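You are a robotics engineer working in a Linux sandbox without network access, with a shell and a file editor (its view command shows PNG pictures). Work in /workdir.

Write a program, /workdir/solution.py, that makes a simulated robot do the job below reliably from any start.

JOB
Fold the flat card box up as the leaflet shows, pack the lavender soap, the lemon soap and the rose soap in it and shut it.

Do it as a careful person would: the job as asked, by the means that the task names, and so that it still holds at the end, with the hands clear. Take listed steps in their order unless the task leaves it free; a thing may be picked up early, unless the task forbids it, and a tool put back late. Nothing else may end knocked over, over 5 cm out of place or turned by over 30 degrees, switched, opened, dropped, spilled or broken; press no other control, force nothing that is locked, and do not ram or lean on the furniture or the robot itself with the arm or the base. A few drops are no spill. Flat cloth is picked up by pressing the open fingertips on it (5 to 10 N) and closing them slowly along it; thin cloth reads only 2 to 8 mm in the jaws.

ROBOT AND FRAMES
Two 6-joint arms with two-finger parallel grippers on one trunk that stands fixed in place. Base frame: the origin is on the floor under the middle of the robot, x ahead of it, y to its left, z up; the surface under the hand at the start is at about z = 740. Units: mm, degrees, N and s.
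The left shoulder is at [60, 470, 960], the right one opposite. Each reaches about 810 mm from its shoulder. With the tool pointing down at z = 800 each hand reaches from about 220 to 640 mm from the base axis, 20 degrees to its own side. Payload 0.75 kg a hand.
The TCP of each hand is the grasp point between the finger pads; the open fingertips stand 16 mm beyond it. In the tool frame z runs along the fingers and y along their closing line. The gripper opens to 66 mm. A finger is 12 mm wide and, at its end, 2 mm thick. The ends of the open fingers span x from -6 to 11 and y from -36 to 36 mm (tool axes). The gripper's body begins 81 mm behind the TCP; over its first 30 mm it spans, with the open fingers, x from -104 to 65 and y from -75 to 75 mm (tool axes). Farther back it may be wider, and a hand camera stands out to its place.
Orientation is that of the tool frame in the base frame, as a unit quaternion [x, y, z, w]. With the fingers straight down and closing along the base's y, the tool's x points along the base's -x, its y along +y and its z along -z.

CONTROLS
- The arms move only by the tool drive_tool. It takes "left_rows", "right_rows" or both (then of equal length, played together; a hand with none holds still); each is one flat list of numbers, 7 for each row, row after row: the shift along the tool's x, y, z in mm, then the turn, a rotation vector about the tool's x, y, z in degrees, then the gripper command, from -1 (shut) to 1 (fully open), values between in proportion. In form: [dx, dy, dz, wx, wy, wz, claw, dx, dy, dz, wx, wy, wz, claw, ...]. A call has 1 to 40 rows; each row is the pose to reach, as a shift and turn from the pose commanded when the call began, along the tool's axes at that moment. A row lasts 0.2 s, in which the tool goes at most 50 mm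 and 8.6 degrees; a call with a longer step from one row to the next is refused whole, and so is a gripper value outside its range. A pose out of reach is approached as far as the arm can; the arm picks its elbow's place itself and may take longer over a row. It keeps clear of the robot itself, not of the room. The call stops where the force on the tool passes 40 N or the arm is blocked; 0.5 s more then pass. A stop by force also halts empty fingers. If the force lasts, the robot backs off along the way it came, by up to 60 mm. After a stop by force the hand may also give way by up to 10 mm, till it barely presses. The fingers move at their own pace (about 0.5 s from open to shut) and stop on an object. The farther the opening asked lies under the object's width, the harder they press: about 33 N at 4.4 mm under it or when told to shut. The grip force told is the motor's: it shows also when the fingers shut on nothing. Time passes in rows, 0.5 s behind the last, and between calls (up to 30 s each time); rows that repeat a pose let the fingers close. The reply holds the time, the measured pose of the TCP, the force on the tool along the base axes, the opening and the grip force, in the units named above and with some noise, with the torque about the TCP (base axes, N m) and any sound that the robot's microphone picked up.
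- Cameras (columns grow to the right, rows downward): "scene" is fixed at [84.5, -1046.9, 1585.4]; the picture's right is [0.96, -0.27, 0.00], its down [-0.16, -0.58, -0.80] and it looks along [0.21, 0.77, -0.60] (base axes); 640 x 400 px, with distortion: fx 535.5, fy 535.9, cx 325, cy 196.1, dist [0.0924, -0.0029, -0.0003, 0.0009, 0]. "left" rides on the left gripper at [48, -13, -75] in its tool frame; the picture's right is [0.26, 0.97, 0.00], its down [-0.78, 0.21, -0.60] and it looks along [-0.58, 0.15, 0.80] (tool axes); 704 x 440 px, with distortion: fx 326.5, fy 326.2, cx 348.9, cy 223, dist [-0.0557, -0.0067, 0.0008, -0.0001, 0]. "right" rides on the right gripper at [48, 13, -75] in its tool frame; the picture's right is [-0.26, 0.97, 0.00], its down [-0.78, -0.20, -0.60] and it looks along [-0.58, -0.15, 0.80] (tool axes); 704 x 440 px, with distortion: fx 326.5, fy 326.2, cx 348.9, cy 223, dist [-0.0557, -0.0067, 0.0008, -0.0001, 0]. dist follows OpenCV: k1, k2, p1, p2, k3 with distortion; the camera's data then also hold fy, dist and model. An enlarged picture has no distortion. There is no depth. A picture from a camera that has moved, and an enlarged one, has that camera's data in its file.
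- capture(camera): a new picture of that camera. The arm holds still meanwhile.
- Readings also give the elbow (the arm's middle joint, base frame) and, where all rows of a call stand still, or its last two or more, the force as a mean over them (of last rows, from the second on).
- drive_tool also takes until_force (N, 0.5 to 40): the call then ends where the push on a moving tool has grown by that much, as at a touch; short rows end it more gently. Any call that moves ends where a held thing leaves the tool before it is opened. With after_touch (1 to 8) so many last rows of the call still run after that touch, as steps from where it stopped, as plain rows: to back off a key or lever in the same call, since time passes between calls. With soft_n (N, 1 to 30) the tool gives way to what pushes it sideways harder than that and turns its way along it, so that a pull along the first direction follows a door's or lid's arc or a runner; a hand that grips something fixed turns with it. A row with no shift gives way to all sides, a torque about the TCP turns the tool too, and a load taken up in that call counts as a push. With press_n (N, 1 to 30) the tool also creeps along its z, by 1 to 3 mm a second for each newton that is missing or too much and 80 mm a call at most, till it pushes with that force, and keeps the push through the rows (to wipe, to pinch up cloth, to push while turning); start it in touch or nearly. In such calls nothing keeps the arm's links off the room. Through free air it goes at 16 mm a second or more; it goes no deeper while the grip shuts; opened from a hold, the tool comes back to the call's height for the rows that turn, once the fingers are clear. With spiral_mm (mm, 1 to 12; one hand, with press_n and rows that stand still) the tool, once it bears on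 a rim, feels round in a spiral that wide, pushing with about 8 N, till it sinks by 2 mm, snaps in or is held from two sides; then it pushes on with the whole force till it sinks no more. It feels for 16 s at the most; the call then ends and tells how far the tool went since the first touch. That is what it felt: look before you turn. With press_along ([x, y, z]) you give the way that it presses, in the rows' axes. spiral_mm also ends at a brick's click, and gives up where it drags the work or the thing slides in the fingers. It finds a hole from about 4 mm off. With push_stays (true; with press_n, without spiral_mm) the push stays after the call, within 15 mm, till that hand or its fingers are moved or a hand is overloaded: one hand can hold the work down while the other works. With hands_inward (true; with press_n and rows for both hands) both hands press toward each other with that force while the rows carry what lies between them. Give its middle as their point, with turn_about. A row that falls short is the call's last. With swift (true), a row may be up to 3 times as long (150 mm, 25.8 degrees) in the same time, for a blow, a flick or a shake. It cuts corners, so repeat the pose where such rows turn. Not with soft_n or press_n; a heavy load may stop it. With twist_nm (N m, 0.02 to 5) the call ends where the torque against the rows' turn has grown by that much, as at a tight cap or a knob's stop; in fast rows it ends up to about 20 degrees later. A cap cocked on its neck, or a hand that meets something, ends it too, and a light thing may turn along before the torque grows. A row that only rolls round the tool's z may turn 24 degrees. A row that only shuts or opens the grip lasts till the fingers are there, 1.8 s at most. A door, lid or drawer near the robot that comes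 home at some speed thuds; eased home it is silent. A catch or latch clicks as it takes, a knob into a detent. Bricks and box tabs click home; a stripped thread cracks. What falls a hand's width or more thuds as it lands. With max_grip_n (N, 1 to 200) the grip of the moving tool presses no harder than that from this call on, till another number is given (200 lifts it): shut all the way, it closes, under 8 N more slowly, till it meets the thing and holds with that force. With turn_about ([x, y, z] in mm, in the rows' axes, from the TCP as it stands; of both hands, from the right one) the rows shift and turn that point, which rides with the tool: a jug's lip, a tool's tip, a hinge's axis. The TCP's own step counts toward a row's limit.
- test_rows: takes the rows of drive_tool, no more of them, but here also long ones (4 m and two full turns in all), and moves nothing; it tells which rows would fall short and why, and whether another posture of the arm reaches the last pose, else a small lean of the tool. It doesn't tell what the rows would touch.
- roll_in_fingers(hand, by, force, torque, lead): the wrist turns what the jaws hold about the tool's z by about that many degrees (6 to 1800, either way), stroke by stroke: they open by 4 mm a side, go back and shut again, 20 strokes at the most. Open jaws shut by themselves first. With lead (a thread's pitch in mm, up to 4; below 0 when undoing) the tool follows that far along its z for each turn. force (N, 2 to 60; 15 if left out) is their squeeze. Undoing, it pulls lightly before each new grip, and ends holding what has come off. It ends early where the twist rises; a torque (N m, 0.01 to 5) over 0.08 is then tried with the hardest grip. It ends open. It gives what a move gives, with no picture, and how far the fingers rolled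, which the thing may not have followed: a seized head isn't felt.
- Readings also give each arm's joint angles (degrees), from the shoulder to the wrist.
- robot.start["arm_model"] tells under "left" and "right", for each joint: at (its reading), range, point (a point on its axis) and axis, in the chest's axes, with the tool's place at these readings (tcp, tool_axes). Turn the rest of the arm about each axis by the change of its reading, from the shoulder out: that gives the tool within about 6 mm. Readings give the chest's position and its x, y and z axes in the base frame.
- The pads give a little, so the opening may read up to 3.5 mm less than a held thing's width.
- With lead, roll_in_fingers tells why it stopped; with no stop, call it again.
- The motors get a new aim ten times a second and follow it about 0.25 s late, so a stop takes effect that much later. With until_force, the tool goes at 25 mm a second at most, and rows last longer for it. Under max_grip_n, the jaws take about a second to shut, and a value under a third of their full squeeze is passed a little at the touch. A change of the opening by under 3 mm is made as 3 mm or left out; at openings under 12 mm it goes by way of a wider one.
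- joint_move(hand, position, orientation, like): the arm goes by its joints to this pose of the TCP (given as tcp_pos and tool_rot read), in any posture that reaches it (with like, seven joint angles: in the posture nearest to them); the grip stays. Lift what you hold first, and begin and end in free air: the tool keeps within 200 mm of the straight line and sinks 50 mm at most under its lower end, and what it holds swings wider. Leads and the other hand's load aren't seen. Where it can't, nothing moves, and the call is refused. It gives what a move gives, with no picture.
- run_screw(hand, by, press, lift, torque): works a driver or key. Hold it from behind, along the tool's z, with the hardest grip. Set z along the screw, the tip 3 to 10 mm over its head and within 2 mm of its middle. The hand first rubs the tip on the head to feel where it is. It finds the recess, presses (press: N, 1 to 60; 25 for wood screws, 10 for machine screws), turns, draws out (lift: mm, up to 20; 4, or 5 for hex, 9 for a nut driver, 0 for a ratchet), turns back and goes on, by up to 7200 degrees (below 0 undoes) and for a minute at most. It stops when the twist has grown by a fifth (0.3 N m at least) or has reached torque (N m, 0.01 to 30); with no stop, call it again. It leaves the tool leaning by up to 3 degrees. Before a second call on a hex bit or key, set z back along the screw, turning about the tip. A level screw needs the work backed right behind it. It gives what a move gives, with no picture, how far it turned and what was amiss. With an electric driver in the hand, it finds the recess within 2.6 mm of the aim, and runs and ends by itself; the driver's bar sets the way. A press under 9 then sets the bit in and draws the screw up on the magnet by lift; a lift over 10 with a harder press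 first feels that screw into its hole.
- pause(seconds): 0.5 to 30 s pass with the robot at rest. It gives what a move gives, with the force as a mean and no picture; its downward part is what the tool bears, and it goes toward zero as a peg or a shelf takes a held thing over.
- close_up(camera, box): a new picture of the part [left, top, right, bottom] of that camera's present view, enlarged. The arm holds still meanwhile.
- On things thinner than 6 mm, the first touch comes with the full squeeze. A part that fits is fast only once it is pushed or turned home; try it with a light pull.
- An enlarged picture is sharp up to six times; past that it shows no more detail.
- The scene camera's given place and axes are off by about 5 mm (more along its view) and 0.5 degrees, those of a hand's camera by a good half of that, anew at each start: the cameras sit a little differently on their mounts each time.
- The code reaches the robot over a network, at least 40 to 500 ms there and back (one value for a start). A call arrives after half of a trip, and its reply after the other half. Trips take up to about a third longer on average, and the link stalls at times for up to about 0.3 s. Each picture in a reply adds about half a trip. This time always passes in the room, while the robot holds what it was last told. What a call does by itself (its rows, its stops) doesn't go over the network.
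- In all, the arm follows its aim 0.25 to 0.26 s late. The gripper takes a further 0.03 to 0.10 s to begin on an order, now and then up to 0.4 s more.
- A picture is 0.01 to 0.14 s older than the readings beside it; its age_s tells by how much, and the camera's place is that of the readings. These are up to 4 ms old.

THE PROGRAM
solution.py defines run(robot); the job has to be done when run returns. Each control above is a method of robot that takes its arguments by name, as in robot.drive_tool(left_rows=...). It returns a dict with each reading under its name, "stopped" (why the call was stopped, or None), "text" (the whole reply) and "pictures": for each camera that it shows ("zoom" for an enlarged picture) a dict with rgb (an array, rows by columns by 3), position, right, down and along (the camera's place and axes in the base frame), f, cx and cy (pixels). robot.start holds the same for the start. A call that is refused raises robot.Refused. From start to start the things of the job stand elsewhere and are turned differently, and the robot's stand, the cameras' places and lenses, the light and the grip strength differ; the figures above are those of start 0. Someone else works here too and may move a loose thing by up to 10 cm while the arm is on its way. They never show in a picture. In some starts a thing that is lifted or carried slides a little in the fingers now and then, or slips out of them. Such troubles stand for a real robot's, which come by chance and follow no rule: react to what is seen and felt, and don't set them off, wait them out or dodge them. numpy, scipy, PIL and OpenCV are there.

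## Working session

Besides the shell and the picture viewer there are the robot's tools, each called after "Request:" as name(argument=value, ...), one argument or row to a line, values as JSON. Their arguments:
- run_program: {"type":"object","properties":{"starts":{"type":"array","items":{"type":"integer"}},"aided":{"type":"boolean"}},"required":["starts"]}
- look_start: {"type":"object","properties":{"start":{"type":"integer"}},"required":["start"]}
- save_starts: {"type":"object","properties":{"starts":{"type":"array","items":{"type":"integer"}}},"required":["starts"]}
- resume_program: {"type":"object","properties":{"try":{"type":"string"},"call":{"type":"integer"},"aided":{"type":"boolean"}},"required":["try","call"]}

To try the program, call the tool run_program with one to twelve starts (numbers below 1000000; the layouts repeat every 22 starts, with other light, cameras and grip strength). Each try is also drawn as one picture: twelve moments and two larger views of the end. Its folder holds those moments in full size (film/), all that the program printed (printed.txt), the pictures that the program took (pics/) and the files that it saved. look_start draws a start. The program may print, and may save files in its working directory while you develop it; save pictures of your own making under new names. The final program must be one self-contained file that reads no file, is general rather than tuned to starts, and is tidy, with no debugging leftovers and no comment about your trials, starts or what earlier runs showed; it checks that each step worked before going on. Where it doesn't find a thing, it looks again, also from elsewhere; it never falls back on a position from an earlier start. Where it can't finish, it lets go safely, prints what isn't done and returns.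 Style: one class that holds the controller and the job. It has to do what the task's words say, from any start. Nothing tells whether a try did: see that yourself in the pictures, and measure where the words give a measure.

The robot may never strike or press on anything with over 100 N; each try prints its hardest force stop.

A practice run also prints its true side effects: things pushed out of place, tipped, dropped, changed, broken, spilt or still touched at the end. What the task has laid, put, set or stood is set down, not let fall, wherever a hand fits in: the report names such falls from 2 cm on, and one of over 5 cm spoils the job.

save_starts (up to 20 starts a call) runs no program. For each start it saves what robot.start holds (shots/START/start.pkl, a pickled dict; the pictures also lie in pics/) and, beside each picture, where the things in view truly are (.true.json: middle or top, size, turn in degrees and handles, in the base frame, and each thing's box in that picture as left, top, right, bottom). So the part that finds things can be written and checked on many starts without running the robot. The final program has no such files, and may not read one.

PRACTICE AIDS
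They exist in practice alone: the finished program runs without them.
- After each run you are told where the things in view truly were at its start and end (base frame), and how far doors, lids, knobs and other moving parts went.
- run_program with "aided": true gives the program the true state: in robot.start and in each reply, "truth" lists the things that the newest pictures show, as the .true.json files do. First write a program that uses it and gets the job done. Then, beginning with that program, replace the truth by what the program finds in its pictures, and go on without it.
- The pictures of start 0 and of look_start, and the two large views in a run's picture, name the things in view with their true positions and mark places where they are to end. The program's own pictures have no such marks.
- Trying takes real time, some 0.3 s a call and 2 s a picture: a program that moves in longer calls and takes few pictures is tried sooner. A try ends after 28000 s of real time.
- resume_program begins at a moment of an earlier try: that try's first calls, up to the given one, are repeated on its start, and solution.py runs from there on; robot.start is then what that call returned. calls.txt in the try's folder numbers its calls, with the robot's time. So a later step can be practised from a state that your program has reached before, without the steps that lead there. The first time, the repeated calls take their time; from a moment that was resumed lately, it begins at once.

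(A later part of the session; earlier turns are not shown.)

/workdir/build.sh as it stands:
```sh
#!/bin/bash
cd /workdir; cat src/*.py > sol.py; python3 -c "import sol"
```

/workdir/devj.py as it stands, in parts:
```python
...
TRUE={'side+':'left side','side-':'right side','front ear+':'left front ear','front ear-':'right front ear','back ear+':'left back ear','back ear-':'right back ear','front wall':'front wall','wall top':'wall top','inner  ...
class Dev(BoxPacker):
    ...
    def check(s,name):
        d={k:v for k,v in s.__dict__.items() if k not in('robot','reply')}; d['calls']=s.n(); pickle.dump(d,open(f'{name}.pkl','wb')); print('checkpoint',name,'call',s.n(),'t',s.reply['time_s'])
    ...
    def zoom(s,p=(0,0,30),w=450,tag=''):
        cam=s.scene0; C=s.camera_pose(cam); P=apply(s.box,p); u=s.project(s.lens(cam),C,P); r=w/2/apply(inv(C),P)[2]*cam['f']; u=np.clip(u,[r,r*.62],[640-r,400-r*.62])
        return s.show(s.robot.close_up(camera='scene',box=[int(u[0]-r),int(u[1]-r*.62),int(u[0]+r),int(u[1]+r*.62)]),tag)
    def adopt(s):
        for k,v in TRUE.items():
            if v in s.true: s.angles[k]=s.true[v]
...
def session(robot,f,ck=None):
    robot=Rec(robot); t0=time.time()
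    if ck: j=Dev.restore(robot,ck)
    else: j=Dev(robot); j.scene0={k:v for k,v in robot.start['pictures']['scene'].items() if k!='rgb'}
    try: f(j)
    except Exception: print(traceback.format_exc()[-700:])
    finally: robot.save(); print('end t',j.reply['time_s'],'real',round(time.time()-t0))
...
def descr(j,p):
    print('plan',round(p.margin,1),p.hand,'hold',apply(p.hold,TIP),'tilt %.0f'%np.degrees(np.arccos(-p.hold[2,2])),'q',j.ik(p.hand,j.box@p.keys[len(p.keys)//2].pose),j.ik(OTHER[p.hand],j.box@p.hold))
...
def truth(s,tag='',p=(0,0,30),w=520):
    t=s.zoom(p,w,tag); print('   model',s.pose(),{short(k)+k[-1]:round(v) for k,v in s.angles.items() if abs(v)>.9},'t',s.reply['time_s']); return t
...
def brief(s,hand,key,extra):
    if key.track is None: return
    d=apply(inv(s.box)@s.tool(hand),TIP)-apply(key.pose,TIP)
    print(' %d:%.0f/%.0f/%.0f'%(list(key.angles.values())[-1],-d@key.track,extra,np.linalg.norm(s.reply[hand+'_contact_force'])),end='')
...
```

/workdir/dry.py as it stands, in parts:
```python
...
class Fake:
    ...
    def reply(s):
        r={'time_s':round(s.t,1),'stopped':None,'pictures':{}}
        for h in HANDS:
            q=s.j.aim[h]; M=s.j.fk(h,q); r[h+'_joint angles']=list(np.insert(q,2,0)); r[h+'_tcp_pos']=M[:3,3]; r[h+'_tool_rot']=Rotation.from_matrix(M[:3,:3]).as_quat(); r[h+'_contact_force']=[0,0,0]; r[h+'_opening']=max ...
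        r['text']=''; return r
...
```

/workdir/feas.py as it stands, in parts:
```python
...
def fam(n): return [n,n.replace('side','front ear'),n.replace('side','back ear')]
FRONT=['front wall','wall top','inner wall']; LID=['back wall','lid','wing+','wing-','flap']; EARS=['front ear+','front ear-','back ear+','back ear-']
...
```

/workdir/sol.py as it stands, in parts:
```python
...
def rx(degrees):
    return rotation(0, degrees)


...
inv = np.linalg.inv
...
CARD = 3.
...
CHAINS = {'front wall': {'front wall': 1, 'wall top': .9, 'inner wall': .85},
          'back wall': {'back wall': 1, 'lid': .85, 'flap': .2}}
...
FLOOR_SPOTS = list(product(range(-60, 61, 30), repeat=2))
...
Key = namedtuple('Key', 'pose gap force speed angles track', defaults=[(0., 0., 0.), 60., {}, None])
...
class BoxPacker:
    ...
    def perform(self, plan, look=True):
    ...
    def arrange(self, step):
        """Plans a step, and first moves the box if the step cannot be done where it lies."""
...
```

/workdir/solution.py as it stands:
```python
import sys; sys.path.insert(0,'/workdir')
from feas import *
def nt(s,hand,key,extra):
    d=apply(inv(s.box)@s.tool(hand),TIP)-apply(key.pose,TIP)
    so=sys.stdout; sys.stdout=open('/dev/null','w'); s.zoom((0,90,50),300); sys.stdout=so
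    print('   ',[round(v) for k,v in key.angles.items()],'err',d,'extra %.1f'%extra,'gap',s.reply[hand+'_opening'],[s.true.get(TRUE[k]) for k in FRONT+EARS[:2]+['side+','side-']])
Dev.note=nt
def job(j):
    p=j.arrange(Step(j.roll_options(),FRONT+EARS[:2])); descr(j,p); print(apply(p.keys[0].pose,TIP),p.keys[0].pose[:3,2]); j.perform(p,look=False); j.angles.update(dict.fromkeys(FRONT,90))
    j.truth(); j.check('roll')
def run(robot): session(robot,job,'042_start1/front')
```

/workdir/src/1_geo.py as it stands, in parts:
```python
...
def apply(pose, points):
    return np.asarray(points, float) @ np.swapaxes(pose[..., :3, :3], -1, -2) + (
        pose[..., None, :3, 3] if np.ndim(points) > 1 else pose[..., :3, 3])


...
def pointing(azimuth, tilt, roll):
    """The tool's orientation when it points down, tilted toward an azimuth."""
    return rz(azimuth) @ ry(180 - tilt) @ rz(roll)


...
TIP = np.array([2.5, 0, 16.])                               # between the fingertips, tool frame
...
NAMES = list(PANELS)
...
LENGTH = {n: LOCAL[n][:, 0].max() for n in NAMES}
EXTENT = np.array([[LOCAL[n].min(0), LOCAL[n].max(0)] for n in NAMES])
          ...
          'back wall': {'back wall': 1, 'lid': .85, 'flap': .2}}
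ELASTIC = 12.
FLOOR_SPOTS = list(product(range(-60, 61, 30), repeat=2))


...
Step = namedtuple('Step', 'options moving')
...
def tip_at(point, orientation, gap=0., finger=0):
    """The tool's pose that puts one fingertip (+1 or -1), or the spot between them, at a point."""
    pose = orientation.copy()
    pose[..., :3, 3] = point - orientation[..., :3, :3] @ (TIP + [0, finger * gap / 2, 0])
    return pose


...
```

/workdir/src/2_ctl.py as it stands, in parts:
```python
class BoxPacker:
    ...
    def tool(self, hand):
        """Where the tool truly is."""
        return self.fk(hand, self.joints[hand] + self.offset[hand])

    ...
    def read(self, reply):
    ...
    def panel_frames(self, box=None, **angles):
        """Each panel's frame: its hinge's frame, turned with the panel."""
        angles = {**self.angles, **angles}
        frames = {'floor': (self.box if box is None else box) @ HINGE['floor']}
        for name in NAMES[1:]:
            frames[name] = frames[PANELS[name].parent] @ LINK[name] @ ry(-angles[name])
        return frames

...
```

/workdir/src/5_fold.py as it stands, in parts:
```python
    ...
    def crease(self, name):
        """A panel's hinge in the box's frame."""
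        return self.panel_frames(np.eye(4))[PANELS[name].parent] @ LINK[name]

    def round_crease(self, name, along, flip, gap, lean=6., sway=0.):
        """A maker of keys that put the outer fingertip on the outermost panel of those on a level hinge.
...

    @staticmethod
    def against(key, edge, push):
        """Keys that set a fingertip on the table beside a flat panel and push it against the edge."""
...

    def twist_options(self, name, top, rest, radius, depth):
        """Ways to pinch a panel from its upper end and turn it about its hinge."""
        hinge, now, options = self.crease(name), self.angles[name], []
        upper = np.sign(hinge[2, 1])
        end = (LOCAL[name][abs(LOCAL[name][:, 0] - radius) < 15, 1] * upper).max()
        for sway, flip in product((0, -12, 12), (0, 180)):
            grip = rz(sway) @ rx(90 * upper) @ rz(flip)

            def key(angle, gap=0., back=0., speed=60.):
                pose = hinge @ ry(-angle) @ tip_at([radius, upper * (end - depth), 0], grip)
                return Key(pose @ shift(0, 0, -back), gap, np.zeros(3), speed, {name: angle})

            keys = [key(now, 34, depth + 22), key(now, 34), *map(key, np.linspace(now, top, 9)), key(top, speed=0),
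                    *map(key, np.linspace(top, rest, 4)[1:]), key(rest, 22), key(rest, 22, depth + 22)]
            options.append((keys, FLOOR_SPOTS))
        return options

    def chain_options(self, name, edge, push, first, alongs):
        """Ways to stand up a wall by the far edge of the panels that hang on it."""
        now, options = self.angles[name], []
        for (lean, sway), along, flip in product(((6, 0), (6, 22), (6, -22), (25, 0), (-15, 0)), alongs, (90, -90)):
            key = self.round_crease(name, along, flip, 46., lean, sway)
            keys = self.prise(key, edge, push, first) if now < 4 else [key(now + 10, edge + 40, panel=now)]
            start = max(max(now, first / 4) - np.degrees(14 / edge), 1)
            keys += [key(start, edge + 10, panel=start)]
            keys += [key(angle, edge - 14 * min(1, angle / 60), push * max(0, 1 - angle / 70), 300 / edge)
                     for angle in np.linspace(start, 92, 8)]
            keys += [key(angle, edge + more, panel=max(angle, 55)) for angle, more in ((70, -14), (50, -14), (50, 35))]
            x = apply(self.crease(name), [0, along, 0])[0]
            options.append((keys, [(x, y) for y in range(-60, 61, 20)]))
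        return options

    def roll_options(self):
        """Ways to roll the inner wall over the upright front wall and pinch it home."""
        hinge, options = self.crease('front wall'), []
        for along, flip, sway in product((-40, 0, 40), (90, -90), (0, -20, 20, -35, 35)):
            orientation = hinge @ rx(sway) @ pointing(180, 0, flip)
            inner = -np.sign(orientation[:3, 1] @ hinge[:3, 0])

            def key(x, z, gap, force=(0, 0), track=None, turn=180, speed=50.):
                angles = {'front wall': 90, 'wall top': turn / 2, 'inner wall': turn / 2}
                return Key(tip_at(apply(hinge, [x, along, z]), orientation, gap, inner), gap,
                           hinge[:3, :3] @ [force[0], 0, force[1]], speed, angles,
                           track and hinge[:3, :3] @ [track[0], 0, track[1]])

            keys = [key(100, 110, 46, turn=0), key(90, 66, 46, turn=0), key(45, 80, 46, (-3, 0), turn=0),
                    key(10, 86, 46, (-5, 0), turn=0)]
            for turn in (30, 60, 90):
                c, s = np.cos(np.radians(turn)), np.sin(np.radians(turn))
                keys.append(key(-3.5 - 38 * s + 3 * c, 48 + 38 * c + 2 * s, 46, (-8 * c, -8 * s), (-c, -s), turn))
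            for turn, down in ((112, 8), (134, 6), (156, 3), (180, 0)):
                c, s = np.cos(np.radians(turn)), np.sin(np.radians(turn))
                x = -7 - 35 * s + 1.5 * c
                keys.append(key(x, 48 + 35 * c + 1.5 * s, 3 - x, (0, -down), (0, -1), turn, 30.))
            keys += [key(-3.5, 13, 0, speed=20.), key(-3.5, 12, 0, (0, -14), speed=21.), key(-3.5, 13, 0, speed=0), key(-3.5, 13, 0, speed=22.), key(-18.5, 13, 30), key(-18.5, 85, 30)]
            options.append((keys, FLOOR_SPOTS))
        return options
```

```bash
cd /workdir && export OMP_NUM_THREADS=1 OPENBLAS_NUM_THREADS=1 && python3 - <<'E'
p='src/5_fold.py'; s=open(p).read()
a=s.index("    def roll_options(")
s=s[:a]+'''    def roll_options(self):
        """Ways to roll the wall top and the inner wall over with the leading finger, and to pinch them home."""
        hinge, options = self.crease('front wall'), []
        for along, flip, sway in product((0, -40, 40), (90, -90), (0, -20, 20, -35, 35)):
            orientation = hinge @ rx(sway) @ pointing(180, 0, flip)
            inner = -np.sign(orientation[:3, 1] @ hinge[:3, 0])

            def key(front, top, down, radius, fold=0., pull=0., gap=46., off=0., speed=40.):
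                angles = {'front wall': front, 'wall top': top, 'inner wall': down}
                frame = self.panel_frames(np.eye(4), **angles)['inner wall']
                tip = apply(frame, [radius, along, -CARD / 2 - off])
                if gap is None:
                    gap = np.clip(4 - apply(inv(hinge), tip)[0], 0, 46)
                return Key(tip_at(tip, orientation, gap, inner), gap, frame[:3, :3] @ [pull, 0, fold], speed, angles,
                           frame[:3, 2] if fold > 4 else None)

            now = [self.angles[name] for name in CHAINS['front wall']]
            keys = [key(*now, 70, off=45), key(*now, 25, off=40), key(70, 8, 6, 18, 2, off=18),
                    key(90, 10, 8, 15, 4, off=5), key(90, 40, 12, 15, 10), key(90, 70, 13, 15, 11),
                    key(90, 94, 14, 15, 13), key(90, 94, 14, 15, 13), key(90, 92, 22, 32, 7, 4, None),
                    key(90, 90, 45, 34, 6, 4, None), key(90, 90, 68, 35, 4, 5, None, speed=30.),
                    key(90, 90, 84, 35, 0, 4, None, speed=30.), key(90, 90, 90, 35, 0, 4, 0, 1.5, 20.),
                    key(90, 90, 90, 35, gap=0, speed=0), key(90, 90, 90, 35, gap=30, off=10),
                    key(90, 90, 90, -35, gap=30, off=10)]
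            options.append((keys, FLOOR_SPOTS))
        return options
'''
open(p,'w').write(s)
E
./build.sh; python3 dry.py | tail -22 | cut -c1-150
```

```text
plan 10.0 left hold [ 60. -30.   3.] tilt 9 q [  62.3   56.1   52.5  -18.3   60.2 -119.6] [39.3 37.9 94.3 -2.1 38.6 93.2]
[  0. 231.  78.] [ 0.3 -0.  -0.9]
    [90, 40, 12] err [-0.  0. -0.] extra -0.0 gap 46.0 [50.5, 5.3, 1.4, 86.6, 89.6, 83.7, 84.6]
    [90, 70, 13] err [-0. -0.  0.] extra -0.0 gap 46.0 [50.5, 5.3, 1.4, 86.6, 89.6, 83.7, 84.6]
    [90, 94, 14] err [ 0. -0.  0.] extra 0.0 gap 46.0 [50.5, 5.3, 1.4, 86.6, 89.6, 83.7, 84.6]
    [90, 94, 14] err [ 0. -0. -0.] extra 0.0 gap 46.0 [50.5, 5.3, 1.4, 86.6, 89.6, 83.7, 84.6]
    [90, 92, 22] err [-0. -0. -0.] extra -0.0 gap 40.83929539831061 [50.5, 5.3, 1.4, 86.6, 89.6, 83.7, 84.6]
    [90, 90, 45] err [ 0. -0.  0.] extra 0.0 gap 36.10229073212244 [50.5, 5.3, 1.4, 86.6, 89.6, 83.7, 84.6]
    [90, 90, 84] err [0. 0. 0.] extra 0.0 gap 16.150279057420292 [50.5, 5.3, 1.4, 86.6, 89.6, 83.7, 84.6]
    [90, 90, 90] err [0. 0. 0.] extra 0.0 gap 2.5 [50.5, 5.3, 1.4, 86.6, 89.6, 83.7, 84.6]
    [90, 90, 90] err [0. 0. 0.] extra 0.0 gap 30.0 [50.5, 5.3, 1.4, 86.6, 89.6, 83.7, 84.6]
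   model [ 384.8 -123.4  742.5   -9.6] {'s+': 84, 's-': 85, 'fe+': 87, 'fe-': 90, 'be+': 90, 'be-': 90, 'fwl': 90, 'wtp': 90, 'iwl': 90} t 32.6
end t 32.6 real 0
```

Request:
resume_program(
  try="042_start1",
  call=223,
  aided=true,
)

```text
start 1: the program ran to its end; ended at 671 s after 14 calls; force stops 1, the hardest at 40 N; side effects: soap box is still touched; soap box inner is still touched; picture: runs/045_start1/film.png
truly, at the start (base frame, mm): flat card box middle [339.0, -127.0, 741.0], turned 135.0 degrees; lavender soap middle [496.0, 158.0, 761.0], turned -131.0 degrees; flat card box inside top [338.0, -129.0, 743.0], turned 135.0 degrees; lemon soap middle [553.0, 102.0, 761.0], turned -136.0 degrees; rose soap middle [610.0, 46.0, 761.0], turned -130.0 degrees; flat card box left side middle [421.0, -209.0, 741.0], turned to 0.0 degrees (shut 90.0, open 0.0); flat card box left back ear middle [336.0, -294.0, 741.0], turned to 0.0 degrees (shut 90.0, open 0.0); flat card box left front ear middle [507.0, -123.0, 741.0], turned to -0.0 degrees (shut 90.0, open 0.0); flat card box back wall middle [254.0, -213.0, 741.0], turned to -0.0 degrees (shut 90.0, open 0.0); flat card box right front ear middle [344.0, 41.0, 741.0], turned to -0.0 degrees (shut 90.0, open 0.0); flat card box front wall middle [425.0, -42.0, 741.0], turned to -0.0 degrees (shut 90.0, open 0.0); card box leaflet middle [556.0, -477.0, 873.0], turned -126.0 degrees; flat card box left lid wing middle [245.0, -372.0, 741.0], turned to 0.0 degrees (shut 90.0, open 0.0); flat card box wall top middle [444.0, -23.0, 741.0], turned to -0.0 degrees (shut 90.0, open 0.0); flat card box inner wall middle [463.0, -4.0, 741.0], turned to 0.0 degrees (shut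 90.0, open 0.0); flat card box right side middle [257.0, -46.0, 741.0], turned to 0.0 degrees (shut 90.0, open 0.0)
truly, at the end (base frame, mm): flat card box middle [387.0, -126.0, 741.0], turned 170.0 degrees; lavender soap middle [496.0, 158.0, 761.0], turned -131.0 degrees; flat card box inside top [387.0, -127.0, 743.0], turned 170.0 degrees; lemon soap middle [553.0, 102.0, 761.0], turned -136.0 degrees; rose soap middle [610.0, 46.0, 761.0], turned -130.0 degrees; flat card box wall top middle [403.0, -35.0, 790.0], turned to 76.0 degrees (shut 90.0, open 0.0); flat card box inner wall middle [398.0, -61.0, 793.0], turned to 8.4 degrees (shut 90.0, open 0.0); flat card box front wall middle [403.0, -31.0, 766.0], turned to 91.2 degrees (shut 90.0, open 0.0); flat card box left side middle [479.0, -142.0, 766.0], turned to 85.8 degrees (shut 90.0, open 0.0); flat card box left back ear middle [437.0, -229.0, 767.0], turned to 90.0 degrees (shut 90.0, open 0.0); flat card box right front ear middle [336.0, -33.0, 768.0], turned to 111.7 degrees (shut 90.0, open 0.0); flat card box left front ear middle [466.0, -55.0, 767.0], turned to 110.5 degrees (shut 90.0, open 0.0); flat card box back wall middle [367.0, -245.0, 742.0], turned to 0.1 degrees (shut 90.0, open 0.0); flat card box right side middle [295.0, -110.0, 766.0], turned to 85.7 degrees (shut 90.0, open 0.0); flat card box right back ear middle [306.0, -207.0, 767.0], turned to 89.6 degrees (shut 90.0, open 0.0); flat card box left lid wing middle [451.0, -380.0, 742.0], turned to 0.2 degrees (shut 90.0, open 0.0)
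truly, parts that move: flat card box left side turns from 90 (shut) to 0 (open) degrees: 0 at the start, 0 to 85.8 on the way, 85.8 at the end; flat card box left back ear turns from 90 (shut) to 0 (open) degrees: 0 at the start, 0 to 90 on the way, 90 at the end; flat card box left front ear turns from 90 (shut) to 0 (open) degrees: -0 at the start, -0 to 115.9 on the way, 110.5 at the end; flat card box back wall turns from 90 (shut) to 0 (open) degrees: -0 at the start, -0 to 0.2 on the way, 0.1 at the end; flat card box right front ear turns from 90 (shut) to 0 (open) degrees: -0 at the start, -0 to 122.9 on the way, 111.7 at the end; flat card box front wall turns from 90 (shut) to 0 (open) degrees: -0 at the start, -0 to 92.7 on the way, 91.2 at the end; flat card box left lid wing turns from 90 (shut) to 0 (open) degrees: 0 at the start, 0 to 0.2 on the way, 0.2 at the end; flat card box wall top turns from 90 (shut) to 0 (open) degrees: -0 at the start, -0 to 76 on the way, 76 at the end
plan 10.0 left hold [ 60. -30.   3.] tilt 9 q [  62.3   56.1   52.5  -18.3   60.2 -119.6] [39.3 37.9 94.3 -2.1 38.6 93.2]
[  0. 231.  78.] [ 0.3 -0.  -0.9]
    [90, 40, 12] err [-2.6 -3.  -3.1] extra -1.9 gap 45.1 [92.7, 51.4, 10.5, 115.9, 122.6, 82.9, 83.6]
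    [90, 70, 13] err [-2.4 -0.2  0.5] extra -1.6 gap 45.1 [92.6, 69.1, 10.5, 113.9, 118.6, 83.4, 83.4]
    [90, 94, 14] err [-2.1  0.2  8.9] extra 1.0 gap 45.1 [92.3, 71.6, 10.5, 114.5, 116.5, 84.3, 84.0]
    [90, 94, 14] err [-2.   0.4  8.3] extra 3.4 gap 45.1 [91.9, 74.2, 10.0, 114.8, 116.8, 85.2, 85.0]
  ! 670.5 stopped in row 3 (left hand): the force on the tool passed its limit at 40 N (the readings are from after the stop); the commanded pose is now the measured one {}
^^^^^^^^^^
  File "/workdir/sol.py", line 882, in perform
    return self.follow(plan.hand, plan.keys)
           ~~~~~~~~~~~^^^^^^^^^^^^^^^^^^^^^^
  File "/workdir/sol.py", line 858, in follow
    self.move(paths, speed=key.speed)
    ~~~~~~~~~^^^^^^^^^^^^^^^^^^^^^^^^
  File "/workdir/sol.py", line 314, in move
    self.play(rows, **options)
    ~~~~~~~~~^^^^^^^^^^^^^^^^^
  File "/workdir/sol.py", line 331, in play
    goals = self.drive(goals, options)
  File "/workdir/sol.py", line 355, in drive
    raise Trouble(why)
sol.Trouble: stopped in row 3 (left hand): the force on the tool passed its limit at 40 N (the readings are from after the stop); the commanded pose is now the measured one

end t 670.5 real 72
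```

```bash
cd /workdir && export OMP_NUM_THREADS=1 OPENBLAS_NUM_THREADS=1 && python3 - <<'E'
p='src/5_fold.py'; s=open(p).read()
a=s.index("    @staticmethod\n    def against"); b=s.index("    def twist_options")
s=s[:a]+'''    def wall_options(self, name, top, rest, push, fold, first):
        """Ways to raise a wall by the far edge of its outermost panel, up to a slope.

        A flat panel is first lifted by friction as far as the slope first, so that its crease sets a
        little and the fingertip gets under the edge at the second go."""
        chain, options = CHAINS.get(name, [name]), []
        now, pace = sum(self.angles[part] for part in chain), 14 + sum(LENGTH[part] for part in chain) / 7
        edge = INNER_EDGE if name == 'front wall' else LENGTH[list(chain)[-1]]
        reach = EXTENT[NAMES.index(list(chain)[-1]), 1, 1] - 13
        for (lean, sway), along, flip, gap in product(((6, 0), (6, 20), (6, -20), (28, 0), (24, 20), (24, -20)),
                                                      (0, -reach, reach, -22, 22), (90, -90), (40., 62.)):
            key = self.round_crease(name, along, flip, gap, lean, sway)
            against = [key(0, edge + 6, 0, -3, 30), key(0, edge, push / 4, -4, 20), key(0, edge, push, -5, 20),
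                       key(0, edge, push, -1, 20), key(first / 4, edge, push, fold * .4, pace),
                       key(first / 2, edge, push, fold * .7, pace, True)]
            keys = [key(now + 10, edge + 40, panel=now), key(max(now - 20, 4), edge + 12, panel=now)]
            if now < 5:
                keys += [*against, key(first * .75, edge, push, fold * .9, pace), key(first, edge, push, fold, pace),
                         key(first, edge + 10, speed=30.), key(first / 3, edge + 12, panel=0)]
            if now < 45:
                keys += [*against, key(34, edge, push * .85, fold, pace, True),
                         key(54, edge - 1, push / 2, fold, pace, True)]
            else:
                keys.append(key(now - 20, edge - 4, panel=now))
            keys += [key(slope, edge - 8, 0, fold, 2 * pace, True) for slope in (*np.linspace(max(now, 78), top, 4), top)]
            keys += [key(top, edge - 8, 0, fold, 0), *(key(slope, edge - 8) for slope in np.linspace(top, rest, 4)[1:]),
                     key(rest - 20, edge - 6, panel=rest), key(rest - 20, edge + 40, panel=rest)]
            line = apply(self.crease(name), [(x, along * .8, 0) for x in range(-150, -40, 20)])[:, :2]
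            options.append((keys, [tuple(spot) for spot in line.round()]))
        return options

'''+s[b:]
a=s.index("    def chain_options"); b=s.index("    def roll_options")
s=s[:a]+s[b:]
s=s.replace('''key(90, 40, 12, 15, 10), key(90, 70, 13, 15, 11),
                    key(90, 94, 14, 15, 13), key(90, 94, 14, 15, 13), key(90, 92, 22, 32, 7, 4, None),
                    key(90, 90, 45, 34, 6, 4, None), key(90, 90, 68, 35, 4, 5, None, speed=30.),''','''key(90, 40, 12, 17, 9), key(87, 70, 13, 17, 10, -2),
                    key(85, 94, 14, 17, 11, -2), key(85, 94, 14, 17, 11, -2), key(88, 92, 22, 32, 7, 3, None),
                    key(88, 90, 45, 34, 6, 3, None), key(89, 90, 68, 35, 4, 4, None, speed=30.),''')
open(p,'w').write(s)
p='src/1_geo.py'; s=open(p).read()
s=s.replace("ELASTIC = 12.\n","ELASTIC = 12.\nINNER_EDGE = 45.8       # the inner wall's length beside its tabs\n")
open(p,'w').write(s)
E
./build.sh; cat >> devj.py <<'E'
def quiet_truth(s,p=(0,60,40),w=400):
    import sys
    so=sys.stdout; sys.stdout=open('/dev/null','w'); s.zoom(p,w); sys.stdout=so; return s.true
def tr(s,names,**k):
    t=quiet_truth(s,**k); return [t.get(TRUE[n]) for n in names]
Dev.tr=tr
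def verbose(names,p=(0,60,40),w=400):
    def nt(s,hand,key,extra):
        d=apply(inv(s.box)@s.tool(hand),TIP)-apply(key.pose,TIP)
        print('   ',[round(v) for k,v in key.angles.items()],'err',d,'ex %.1f'%extra,'F %.0f'%np.linalg.norm(s.reply[hand+'_contact_force']),'gap',s.reply[hand+'_opening'],s.tr(names,p=p,w=w))
    Dev.note=nt
E
cat > solution.py <<'E'
import sys; sys.path.insert(0,'/workdir')
from feas import *
def do(j,o,mv,look=True):
    p=j.arrange(Step(o,mv)); descr(j,p); j.perform(p,look=look); print(); return p
def job(j):
    for n in ('side-','side+'):
        p=do(j,j.wall_options(n,156,90,11,5.5,26),fam(n)); j.truth(); j.adopt()
    j.check('sides')
    for n in EARS:
        do(j,j.twist_options(n,153,90,33,15),[n,'side'+n[-1]]); j.angles[n]=90; j.truth(); j.adopt()
    j.check('ears')
    do(j,j.wall_options('front wall',112,57,9,3.5,38),FRONT); j.angles['front wall']=52; j.truth(); j.adopt(); j.check('front')
    verbose(FRONT+EARS[:2]+['side+','side-'])
    do(j,j.roll_options(),FRONT+EARS[:2],False); j.truth(); j.adopt(); j.check('roll')
def run(robot): session(robot,job,'039_start1/sides')
E
python3 dry.py | tail -32 | cut -c1-150
```

```text
   model [356.9 -81.9 742.5 -32.9] {'s+': 85, 's-': 85} t 71.0
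carry left [ 325. -100.] -20.91634668569331
plan 10.0 right hold [-60.  30.   3.] tilt 3 q [45.1 63.7 37.  12.1 90.4 40. ] [ 66.2  59.8  49.4   1.9  73.3 129.2]

   model [ 325.  -100.   742.5  -20.9] {'s+': 85, 's-': 85, 'fe+': 90} t 124.6
plan 10.0 left hold [ 30. -60.   3.] tilt 10 q [65.1 44.  74.2 -4.2 58.2 21.6] [ 43.   30.  110.7  15.7  37.1 136.6]

   model [ 325.  -100.   742.5  -20.9] {'s+': 85, 's-': 85, 'fe+': 90, 'fe-': 90} t 164.2
plan 10.0 right hold [-60.   0.   3.] tilt 0 q [ 40.   27.8 105.4   5.5  49.2  82.1] [ 69.   64.2  40.5  -0.1  75.7 140.3]

   model [ 325.  -100.   742.5  -20.9] {'s+': 85, 's-': 85, 'fe+': 90, 'fe-': 90, 'be+': 90} t 203.2
carry left [ 370. -100.] -8.91634668569331
plan 10.0 right hold [-0. 60.  3.] tilt 4 q [ 59.2  19.8 122.6 -27.   29.5  65.8] [ 58.3  63.5  41.9  -1.2  70.4 166.8]

   model [ 370.  -100.   742.5   -8.9] {'s+': 85, 's-': 85, 'fe+': 90, 'fe-': 90, 'be+': 90, 'be-': 90} t 252.6
plan 10.0 left hold [ -0. -54.   3.] tilt 6 q [  47.7   45.4   79.     5.9   52.  -144.7] [ 45.8  32.6 104.9   1.   36.8 109.8]

   model [ 370.  -100.   742.5   -8.9] {'s+': 85, 's-': 85, 'fe+': 90, 'fe-': 90, 'be+': 90, 'be-': 90, 'fwl': 52} t 307.4
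plan 10.0 left hold [ -0. -60.   3.] tilt 18 q [  56.8   60.7   40.4    0.    78.9 -132.1] [  37.2   34.9  102.5   26.6   44.8 -121.5]
    [90, 40, 12] err [-0. -0. -0.] ex -0.0 F 0 gap 46.0 [0.1, -0.0, -0.0, -6.5, -10.2, 83.7, 84.8]
    [87, 70, 13] err [-0.  0.  0.] ex -0.0 F 0 gap 46.0 [0.1, -0.0, -0.0, -6.5, -10.2, 83.7, 84.8]
    [85, 94, 14] err [-0.  0.  0.] ex 0.0 F 0 gap 46.0 [0.1, -0.0, -0.0, -6.5, -10.2, 83.7, 84.8]
    [85, 94, 14] err [-0. -0.  0.] ex 0.0 F 0 gap 46.0 [0.1, -0.0, -0.0, -6.5, -10.2, 83.7, 84.8]
    [88, 92, 22] err [ 0. -0. -0.] ex 0.0 F 0 gap 39.55661739454102 [0.1, -0.0, -0.0, -6.5, -10.2, 83.7, 84.8]
    [88, 90, 45] err [ 0. -0.  0.] ex 0.0 F 0 gap 35.20958334255917 [0.1, -0.0, -0.0, -6.5, -10.2, 83.7, 84.8]
    [90, 90, 84] err [-0.  0. -0.] ex 0.0 F 0 gap 16.150279057420292 [0.1, -0.0, -0.0, -6.5, -10.2, 83.7, 84.8]
    [90, 90, 90] err [-0. -0. -0.] ex 0.0 F 0 gap 2.5 [0.1, -0.0, -0.0, -6.5, -10.2, 83.7, 84.8]
    [90, 90, 90] err [ 0. -0. -0.] ex 0.0 F 0 gap 30.0 [0.1, -0.0, -0.0, -6.5, -10.2, 83.7, 84.8]

   model [ 370.  -100.   742.5   -8.9] {'s+': 85, 's-': 85, 'fe+': 90, 'fe-': 90, 'be+': 90, 'be-': 90, 'fwl': 52} t 341.2
end t 341.2 real 5
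```

```bash
cd /workdir && export OMP_NUM_THREADS=1 OPENBLAS_NUM_THREADS=1 && sed -i "s#039_start1/sides#027_start1/cal#; s#^def job(j):#def job(j):\n    fixmap(j); j.holding={}#; s#for n in ('side-','side+'):#for n in ('side+','side-'):#; s#fam(n)); j.truth()#fam(n)); j.angles[n]=90; j.truth()#" solution.py && python3 dry.py | grep -v "^ *\[" | cut -c1-150
```

```text
plan 10.0 right hold [-58.   0.   3.] tilt 38 q [ 32.8  37.4  95.1   7.8  49.  -17.4] [ 59.9  48.7  82.2  53.3  26.3 -97.8]

   model [ 336.5 -127.2  742.5  -45. ] {'s+': 90} t 41.8
carry right [355. -80.] -32.99877505652684
plan 10.0 left hold [38. 64.  3.] tilt 27 q [ 61.8  39.1  91.7  -4.2  44.  -58.3] [ 43.   43.6  88.2  34.1  30.9 145. ]

   model [355.  -80.  742.5 -33. ] {'s+': 90, 's-': 90} t 102.6
carry left [ 325. -100.] -20.99877505652684
plan 10.0 right hold [-30.  -0.   3.] tilt 7 q [46.9 60.6 42.9  8.2 85.3 41.8] [ 68.1  63.9  41.3  -2.5  68.4 -49.4]

   model [ 325.  -100.   742.5  -21. ] {'s+': 90, 's-': 90, 'fe+': 90} t 144.8
plan 10.0 left hold [ 30. -60.   3.] tilt 5 q [63.5 47.4 68.1 -0.  64.5 17.7] [ 45.1  31.2 107.7   8.3  41.3 144.7]

   model [ 325.  -100.   742.5  -21. ] {'s+': 90, 's-': 90, 'fe+': 90, 'fe-': 90} t 184.6
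plan 10.0 right hold [ 0. 60.  3.] tilt 1 q [ 42.6  26.7 107.9   0.   45.4  88.3] [ 60.5  62.7  43.5   0.4  72.6 129.3]

   model [ 325.  -100.   742.5  -21. ] {'s+': 90, 's-': 90, 'fe+': 90, 'fe-': 90, 'be+': 90} t 223.8
carry left [ 370. -100.] -8.998775056526839
plan 10.0 right hold [-30.  30.   3.] tilt 16 q [ 55.9  20.6 120.5 -15.3  30.5  52.8] [ 57.3  59.   52.9  15.4  59.1 163.4]

   model [ 370.  -100.   742.5   -9. ] {'s+': 90, 's-': 90, 'fe+': 90, 'fe-': 90, 'be+': 90, 'be-': 90} t 274.0
plan 10.0 left hold [  0. -54.   3.] tilt 3 q [  47.7   45.4   78.9    5.9   52.1 -144.8] [ 45.1  33.9 101.8   3.4  42.  155.6]

   model [ 370.  -100.   742.5   -9. ] {'s+': 90, 's-': 90, 'fe+': 90, 'fe-': 90, 'be+': 90, 'be-': 90, 'fwl': 52} t 329.6
plan 10.0 left hold [  0. -60.   3.] tilt 7 q [  56.8   60.7   40.4    0.    78.9 -132.2] [ 43.9  32.  106.    5.9  36.2  83.9]

   model [ 370.  -100.   742.5   -9. ] {'s+': 90, 's-': 90, 'fe+': 90, 'fe-': 90, 'be+': 90, 'be-': 90, 'fwl': 52} t 359.6
end t 359.6 real 6
```

Request:
resume_program(
  try="027_start1",
  call=43,
  aided=true,
)

```text
start 1: the program ran to its end; ended at 587 s after 151 calls; force stops 0; side effects: soap box is still touched; picture: runs/046_start1/film.png
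truly, at the start (base frame, mm): flat card box middle [339.0, -127.0, 741.0], turned 135.0 degrees; lavender soap middle [496.0, 158.0, 761.0], turned -131.0 degrees; flat card box inside top [338.0, -129.0, 743.0], turned 135.0 degrees; lemon soap middle [553.0, 102.0, 761.0], turned -136.0 degrees; rose soap middle [610.0, 46.0, 761.0], turned -130.0 degrees; flat card box left side middle [421.0, -209.0, 741.0], turned to 0.0 degrees (shut 90.0, open 0.0); flat card box left back ear middle [336.0, -294.0, 741.0], turned to 0.0 degrees (shut 90.0, open 0.0); flat card box left front ear middle [507.0, -123.0, 741.0], turned to -0.0 degrees (shut 90.0, open 0.0); flat card box back wall middle [254.0, -213.0, 741.0], turned to -0.0 degrees (shut 90.0, open 0.0); flat card box right front ear middle [344.0, 41.0, 741.0], turned to -0.0 degrees (shut 90.0, open 0.0); flat card box front wall middle [425.0, -42.0, 741.0], turned to -0.0 degrees (shut 90.0, open 0.0); card box leaflet middle [556.0, -477.0, 873.0], turned -126.0 degrees; flat card box left lid wing middle [245.0, -372.0, 741.0], turned to 0.0 degrees (shut 90.0, open 0.0); flat card box wall top middle [444.0, -23.0, 741.0], turned to -0.0 degrees (shut 90.0, open 0.0); flat card box inner wall middle [463.0, -4.0, 741.0], turned to 0.0 degrees (shut 90.0, open 0.0); flat card box right side middle [257.0, -46.0, 741.0], turned to 0.0 degrees (shut 90.0, open 0.0)
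truly, at the end (base frame, mm): flat card box middle [388.0, -124.0, 741.0], turned 159.0 degrees; lavender soap middle [496.0, 158.0, 761.0], turned -131.0 degrees; flat card box inside top [387.0, -126.0, 743.0], turned 159.0 degrees; lemon soap middle [553.0, 102.0, 761.0], turned -136.0 degrees; rose soap middle [610.0, 46.0, 761.0], turned -130.0 degrees; flat card box right side middle [303.0, -91.0, 766.0], turned to 90.7 degrees (shut 90.0, open 0.0); flat card box right back ear middle [294.0, -190.0, 765.0], turned to 86.1 degrees (shut 90.0, open 0.0); flat card box back wall middle [344.0, -237.0, 742.0], turned to 0.2 degrees (shut 90.0, open 0.0); flat card box inner wall middle [451.0, 39.0, 743.0], turned to -1.1 degrees (shut 90.0, open 0.0); flat card box right front ear middle [364.0, -14.0, 765.0], turned to 88.8 degrees (shut 90.0, open 0.0); flat card box wall top middle [441.0, 14.0, 743.0], turned to -1.4 degrees (shut 90.0, open 0.0); flat card box left back ear middle [414.0, -235.0, 766.0], turned to 88.6 degrees (shut 90.0, open 0.0); flat card box front wall middle [431.0, -11.0, 742.0], turned to 2.2 degrees (shut 90.0, open 0.0); flat card box left side middle [473.0, -157.0, 766.0], turned to 89.4 degrees (shut 90.0, open 0.0); flat card box left front ear middle [480.0, -58.0, 766.0], turned to 86.5 degrees (shut 90.0, open 0.0); soap board middle [553.0, 102.0, 745.0], turned -134.0 degrees
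truly, parts that move: flat card box left side turns from 90 (shut) to 0 (open) degrees: 0 at the start, 0 to 157.6 on the way, 89.4 at the end; flat card box left back ear turns from 90 (shut) to 0 (open) degrees: 0 at the start, -68 to 152.3 on the way, 88.6 at the end; flat card box left front ear turns from 90 (shut) to 0 (open) degrees: -0 at the start, -68 to 148.6 on the way, 86.5 at the end; flat card box back wall turns from 90 (shut) to 0 (open) degrees: -0 at the start, -0.6 to 0.3 on the way, 0.2 at the end; flat card box right front ear turns from 90 (shut) to 0 (open) degrees: -0 at the start, -70.5 to 152.5 on the way, 88.8 at the end; flat card box front wall turns from 90 (shut) to 0 (open) degrees: -0 at the start, -0 to 13.9 on the way, 2.2 at the end; flat card box left lid wing turns from 90 (shut) to 0 (open) degrees: 0 at the start, 0 to 0.3 on the way, 0.3 at the end; flat card box wall top turns from 90 (shut) to 0 (open) degrees: -0 at the start, -1.4 to 14.9 on the way, -1.4 at the end
.1   43.7   -8.5   63.6 -151. ]

  truth  [374.0, -102.0, 741.0] 135.0 0 {'rs': 92, 'lfe': 87, 'ls': 90, 'rfe': -38, 'rbe': -38, 'lbe': -35}
   model [ 371.4 -100.1  742.5  -44.7] {'s+': 91, 's-': 93, 'fe+': 90, 'fe-': -38, 'be+': -35, 'be-': -38} t 338.3
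plan 10.0 left hold [ -0. -60.   3.] tilt 36 q [54.8 60.8 41.9  0.4 79.5 -5.2] [ 62.3  29.1 125.9 -95.3  24.3 164.6]

  truth  [375.0, -101.0, 741.0] 135.0 0 {'rfe': 89, 'rs': 92, 'rbe': -38, 'ls': 90, 'lbe': -35, 'lfe': 87}
   model [374.6 -99.6 742.5 -44.7] {'s+': 90, 's-': 92, 'fe+': 87, 'fe-': 90, 'be+': -35, 'be-': -38} t 395.0
plan 10.0 right hold [-30.  30.   3.] tilt 12 q [ 41.6  26.5 108.2   0.1  45.2 102.1] [ 59.7  58.9  52.3  -2.2  57.  137.6]

  truth  [375.0, -101.0, 741.0] 135.0 0 {'lbe': 89, 'rs': 92, 'rfe': 89, 'ls': 89, 'lfe': 87, 'rbe': -38}
   model [ 373.2 -100.   742.5  -44.9] {'s+': 90, 's-': 92, 'fe+': 87, 'fe-': 89, 'be+': 90, 'be-': -38} t 444.8
carry left [ 385. -120.] -20.902542315316488
plan 5.0 right hold [-0. 30.  3.] tilt 24 q [  55.7   21.1  119.7  -15.4   34.8 -106.2] [56.1 63.  46.6 12.1 49.2 68.8]

  truth  [387.0, -123.0, 741.0] 159.0 0 {'rbe': 86, 'rfe': 89, 'lfe': 87, 'rs': 91, 'ls': 89, 'lbe': 89}
   model [ 384.6 -119.8  742.5  -20.8] {'s+': 89, 's-': 92, 'fe+': 87, 'fe-': 89, 'be+': 89, 'be-': 90} t 510.1
checkpoint ears call 165 t 510.1
plan 10.0 left hold [-60. -34.   3.] tilt 15 q [  49.3   44.    81.7    6.7   51.6 -155.5] [ 45.   34.7 102.4  21.6  45.6  61. ]
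 5:0/0/9 5:0/0/9 10:-2/-0/9 10:-12/-2/6 10:-3/-2/12 10:-5/-2/13 10:-4/-2/14 10:-4/-2/16 10:-4/-2/15
  truth  [388.0, -124.0, 741.0] 159.0 0 {'rs': 91, 'rbe': 86, 'iw': -1, 'rfe': 89, 'wt': -1, 'lbe': 89, 'fw': 2, 'ls': 89, 'lfe': 86}
   model [ 386.7 -121.8  742.5  -20.7] {'s+': 89, 's-': 91, 'fe+': 87, 'fe-': 89, 'be+': 89, 'be-': 86, 'fwl': 52} t 585.8
checkpoint front call 194 t 585.8
Traceback (most recent call last):
  File "/workdir/devj.py", line 38, in session
    try: f(j)
         ~^^^
  File "solution.py", line 15, in job
    do(j,j.roll_options(),FRONT+EARS[:2],False); j.truth(); j.adopt(); j.check('roll')
    ~~^^^^^^^^^^^^^^^^^^^^^^^^^^^^^^^^^^^^^^^^^
  File "solution.py", line 4, in do
    p=j.arrange(Step(o,mv)); descr(j,p); j.perform(p,look=look); print(); return p
  File "/workdir/sol.py", line 1100, in arrange
    raise Trouble('there is no place for the box where the hands can work on it')
sol.Trouble: there is no place for the box where the hands can work on it

end t 585.8 real 1111
```

```bash
cd /workdir && cut -c1-260 runs/046_start1/printed.txt | head -14
```

```text
plan 10.0 right hold [-58.   0.   3.] tilt 38 q [ 32.8  37.4  95.1   7.8  49.  -17.4] [ 59.9  48.7  82.2  53.3  26.3 -97.8]
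 13:1/0/16 13:-2/-1/14 34:-1/-2/15 54:-2/-2/12 78:7/0/10 104:-1/-0/9 130:-4/-2/7 156:9/4/18 156:4/6/20
  truth  [339.0, -128.0, 741.0] 135.0 0 {'ls': 92, 'lfe': -35, 'lbe': -36}
   model [ 336.2 -127.   742.5  -45. ] {'s+': 90} t 189.0
carry right [355. -80.] -32.9696297576216
plan 10.0 left hold [19. 64.  3.] tilt 19 q [ 62.   38.9  92.1  -4.2  43.8 -57.8] [44.2 53.9 63.8 21.7 61.6 28.3]
 13:5/3/15 13:0/3/18 34:-14/-2/8 54:0/-2/9 78:0/-2/7 104:1/-1/7 130:-0/-2/13 156:6/3/32 156:-1/3/17
  truth  [358.0, -82.0, 741.0] 147.0 0 {'rfe': -38, 'ls': 91, 'lfe': -35, 'rs': 93, 'lbe': -35, 'rbe': -38}
   model [356.4 -79.3 742.5 -33. ] {'s+': 92, 's-': 90, 'fe+': -35, 'be+': -36} t 274.8
checkpoint sides call 103 t 274.8
carry left [ 370. -100.] -44.9952878147085
plan 10.0 right hold [-30.  -0.   3.] tilt 12 q [  39.6   60.1   43.7   10.    80.6 -113.1] [  64.7   63.1   43.7   -8.5   63.6 -151. ]

  truth  [374.0, -102.0, 741.0] 135.0 0 {'rs': 92, 'lfe': 87, 'ls': 90, 'rfe': -38, 'rbe': -38, 'lbe': -35}
```

```bash
cd /workdir && export OMP_NUM_THREADS=1 OPENBLAS_NUM_THREADS=1 && python3 - <<'E'
p='src/5_fold.py'; s=open(p).read()
a=s.index("            against = [key(0, edge + 6"); b=s.index("            else:\n                keys.append(key(now - 20")
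s=s[:a]+'''            against = [key(0, edge + 6, 0, -3, 30), key(0, edge, push / 4, -4, 20), key(0, edge, push, -5, 20),
                       key(0, edge, push, -1, 20), key(first / 4, edge, push, fold * .4, pace)]
            keys = [key(now + 10, edge + 40, panel=now), key(max(now - 20, 4), edge + 12, panel=now)]
            if now < 5:
                keys += [*against, *(key(first * k, edge, push, fold * more, pace) for k, more in
                                     ((.5, .7), (.75, .9), (1, 1), (.65, .3), (.3, -.2))),
                         key(first * .3, edge + 10, speed=30.)]
            if now < 45:
                keys += [*against, key(first / 2, edge, push, fold * .7, pace, True),
                         key(34, edge, push * .9, fold, pace, True), key(54, edge - 1, push * .65, fold, pace, True)]
'''+s[b:]
open(p,'w').write(s)
E
./build.sh; cat > solution.py <<'E'
import sys; sys.path.insert(0,'/workdir')
from feas import *
def do(j,o,mv,look=True):
    p=j.arrange(Step(o,mv)); descr(j,p); j.perform(p,look=look); print(); return p
def job(j):
    def nt(s,hand,key,extra):
        if key.track is None and key.speed in(30,): print(s.tr(FRONT))
        else: Dev.brief(s,hand,key,extra)
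    Dev.note=nt
    do(j,j.wall_options('front wall',112,57,10,3.5,38),FRONT,False); j.angles['front wall']=52; j.truth(); j.adopt(); j.check('front')
    verbose(FRONT+EARS[:2]+['side+','side-'])
    do(j,j.roll_options(),FRONT+EARS[:2],False); j.truth(); j.adopt(); j.check('roll')
def run(robot): session(robot,job,'046_start1/ears')
E
python3 dry.py | grep -v "^ *\[" | cut -c1-150
```

```text
plan 10.0 left hold [-60. -34.   3.] tilt 15 q [  49.3   44.    81.7    6.7   51.6 -155.5] [ 45.   34.7 102.4  21.6  45.6  61. ]
 5:-0/-0/0 10:0/-0/0 10:-0/-0/0 10:-0/-0/0 10:-0/-0/0 10:0/-0/0 10:-0/-0/0 10:0/-0/0
   model [ 384.6 -119.8  742.5  -20.8] {'s+': 89, 's-': 91, 'fe+': 87, 'fe-': 89, 'be+': 89, 'be-': 86, 'fwl': 52} t 56.0
plan 10.0 left hold [ 30. -60.   3.] tilt 3 q [  59.9   55.1   54.3  -15.2   55.8 -133.9] [38.8 35.8 98.1  4.4 46.8 39. ]

   model [ 384.6 -119.8  742.5  -20.8] {'s+': 89, 's-': 91, 'fe+': 87, 'fe-': 89, 'be+': 89, 'be-': 86, 'fwl': 52} t 85.4
end t 85.4 real 1
```

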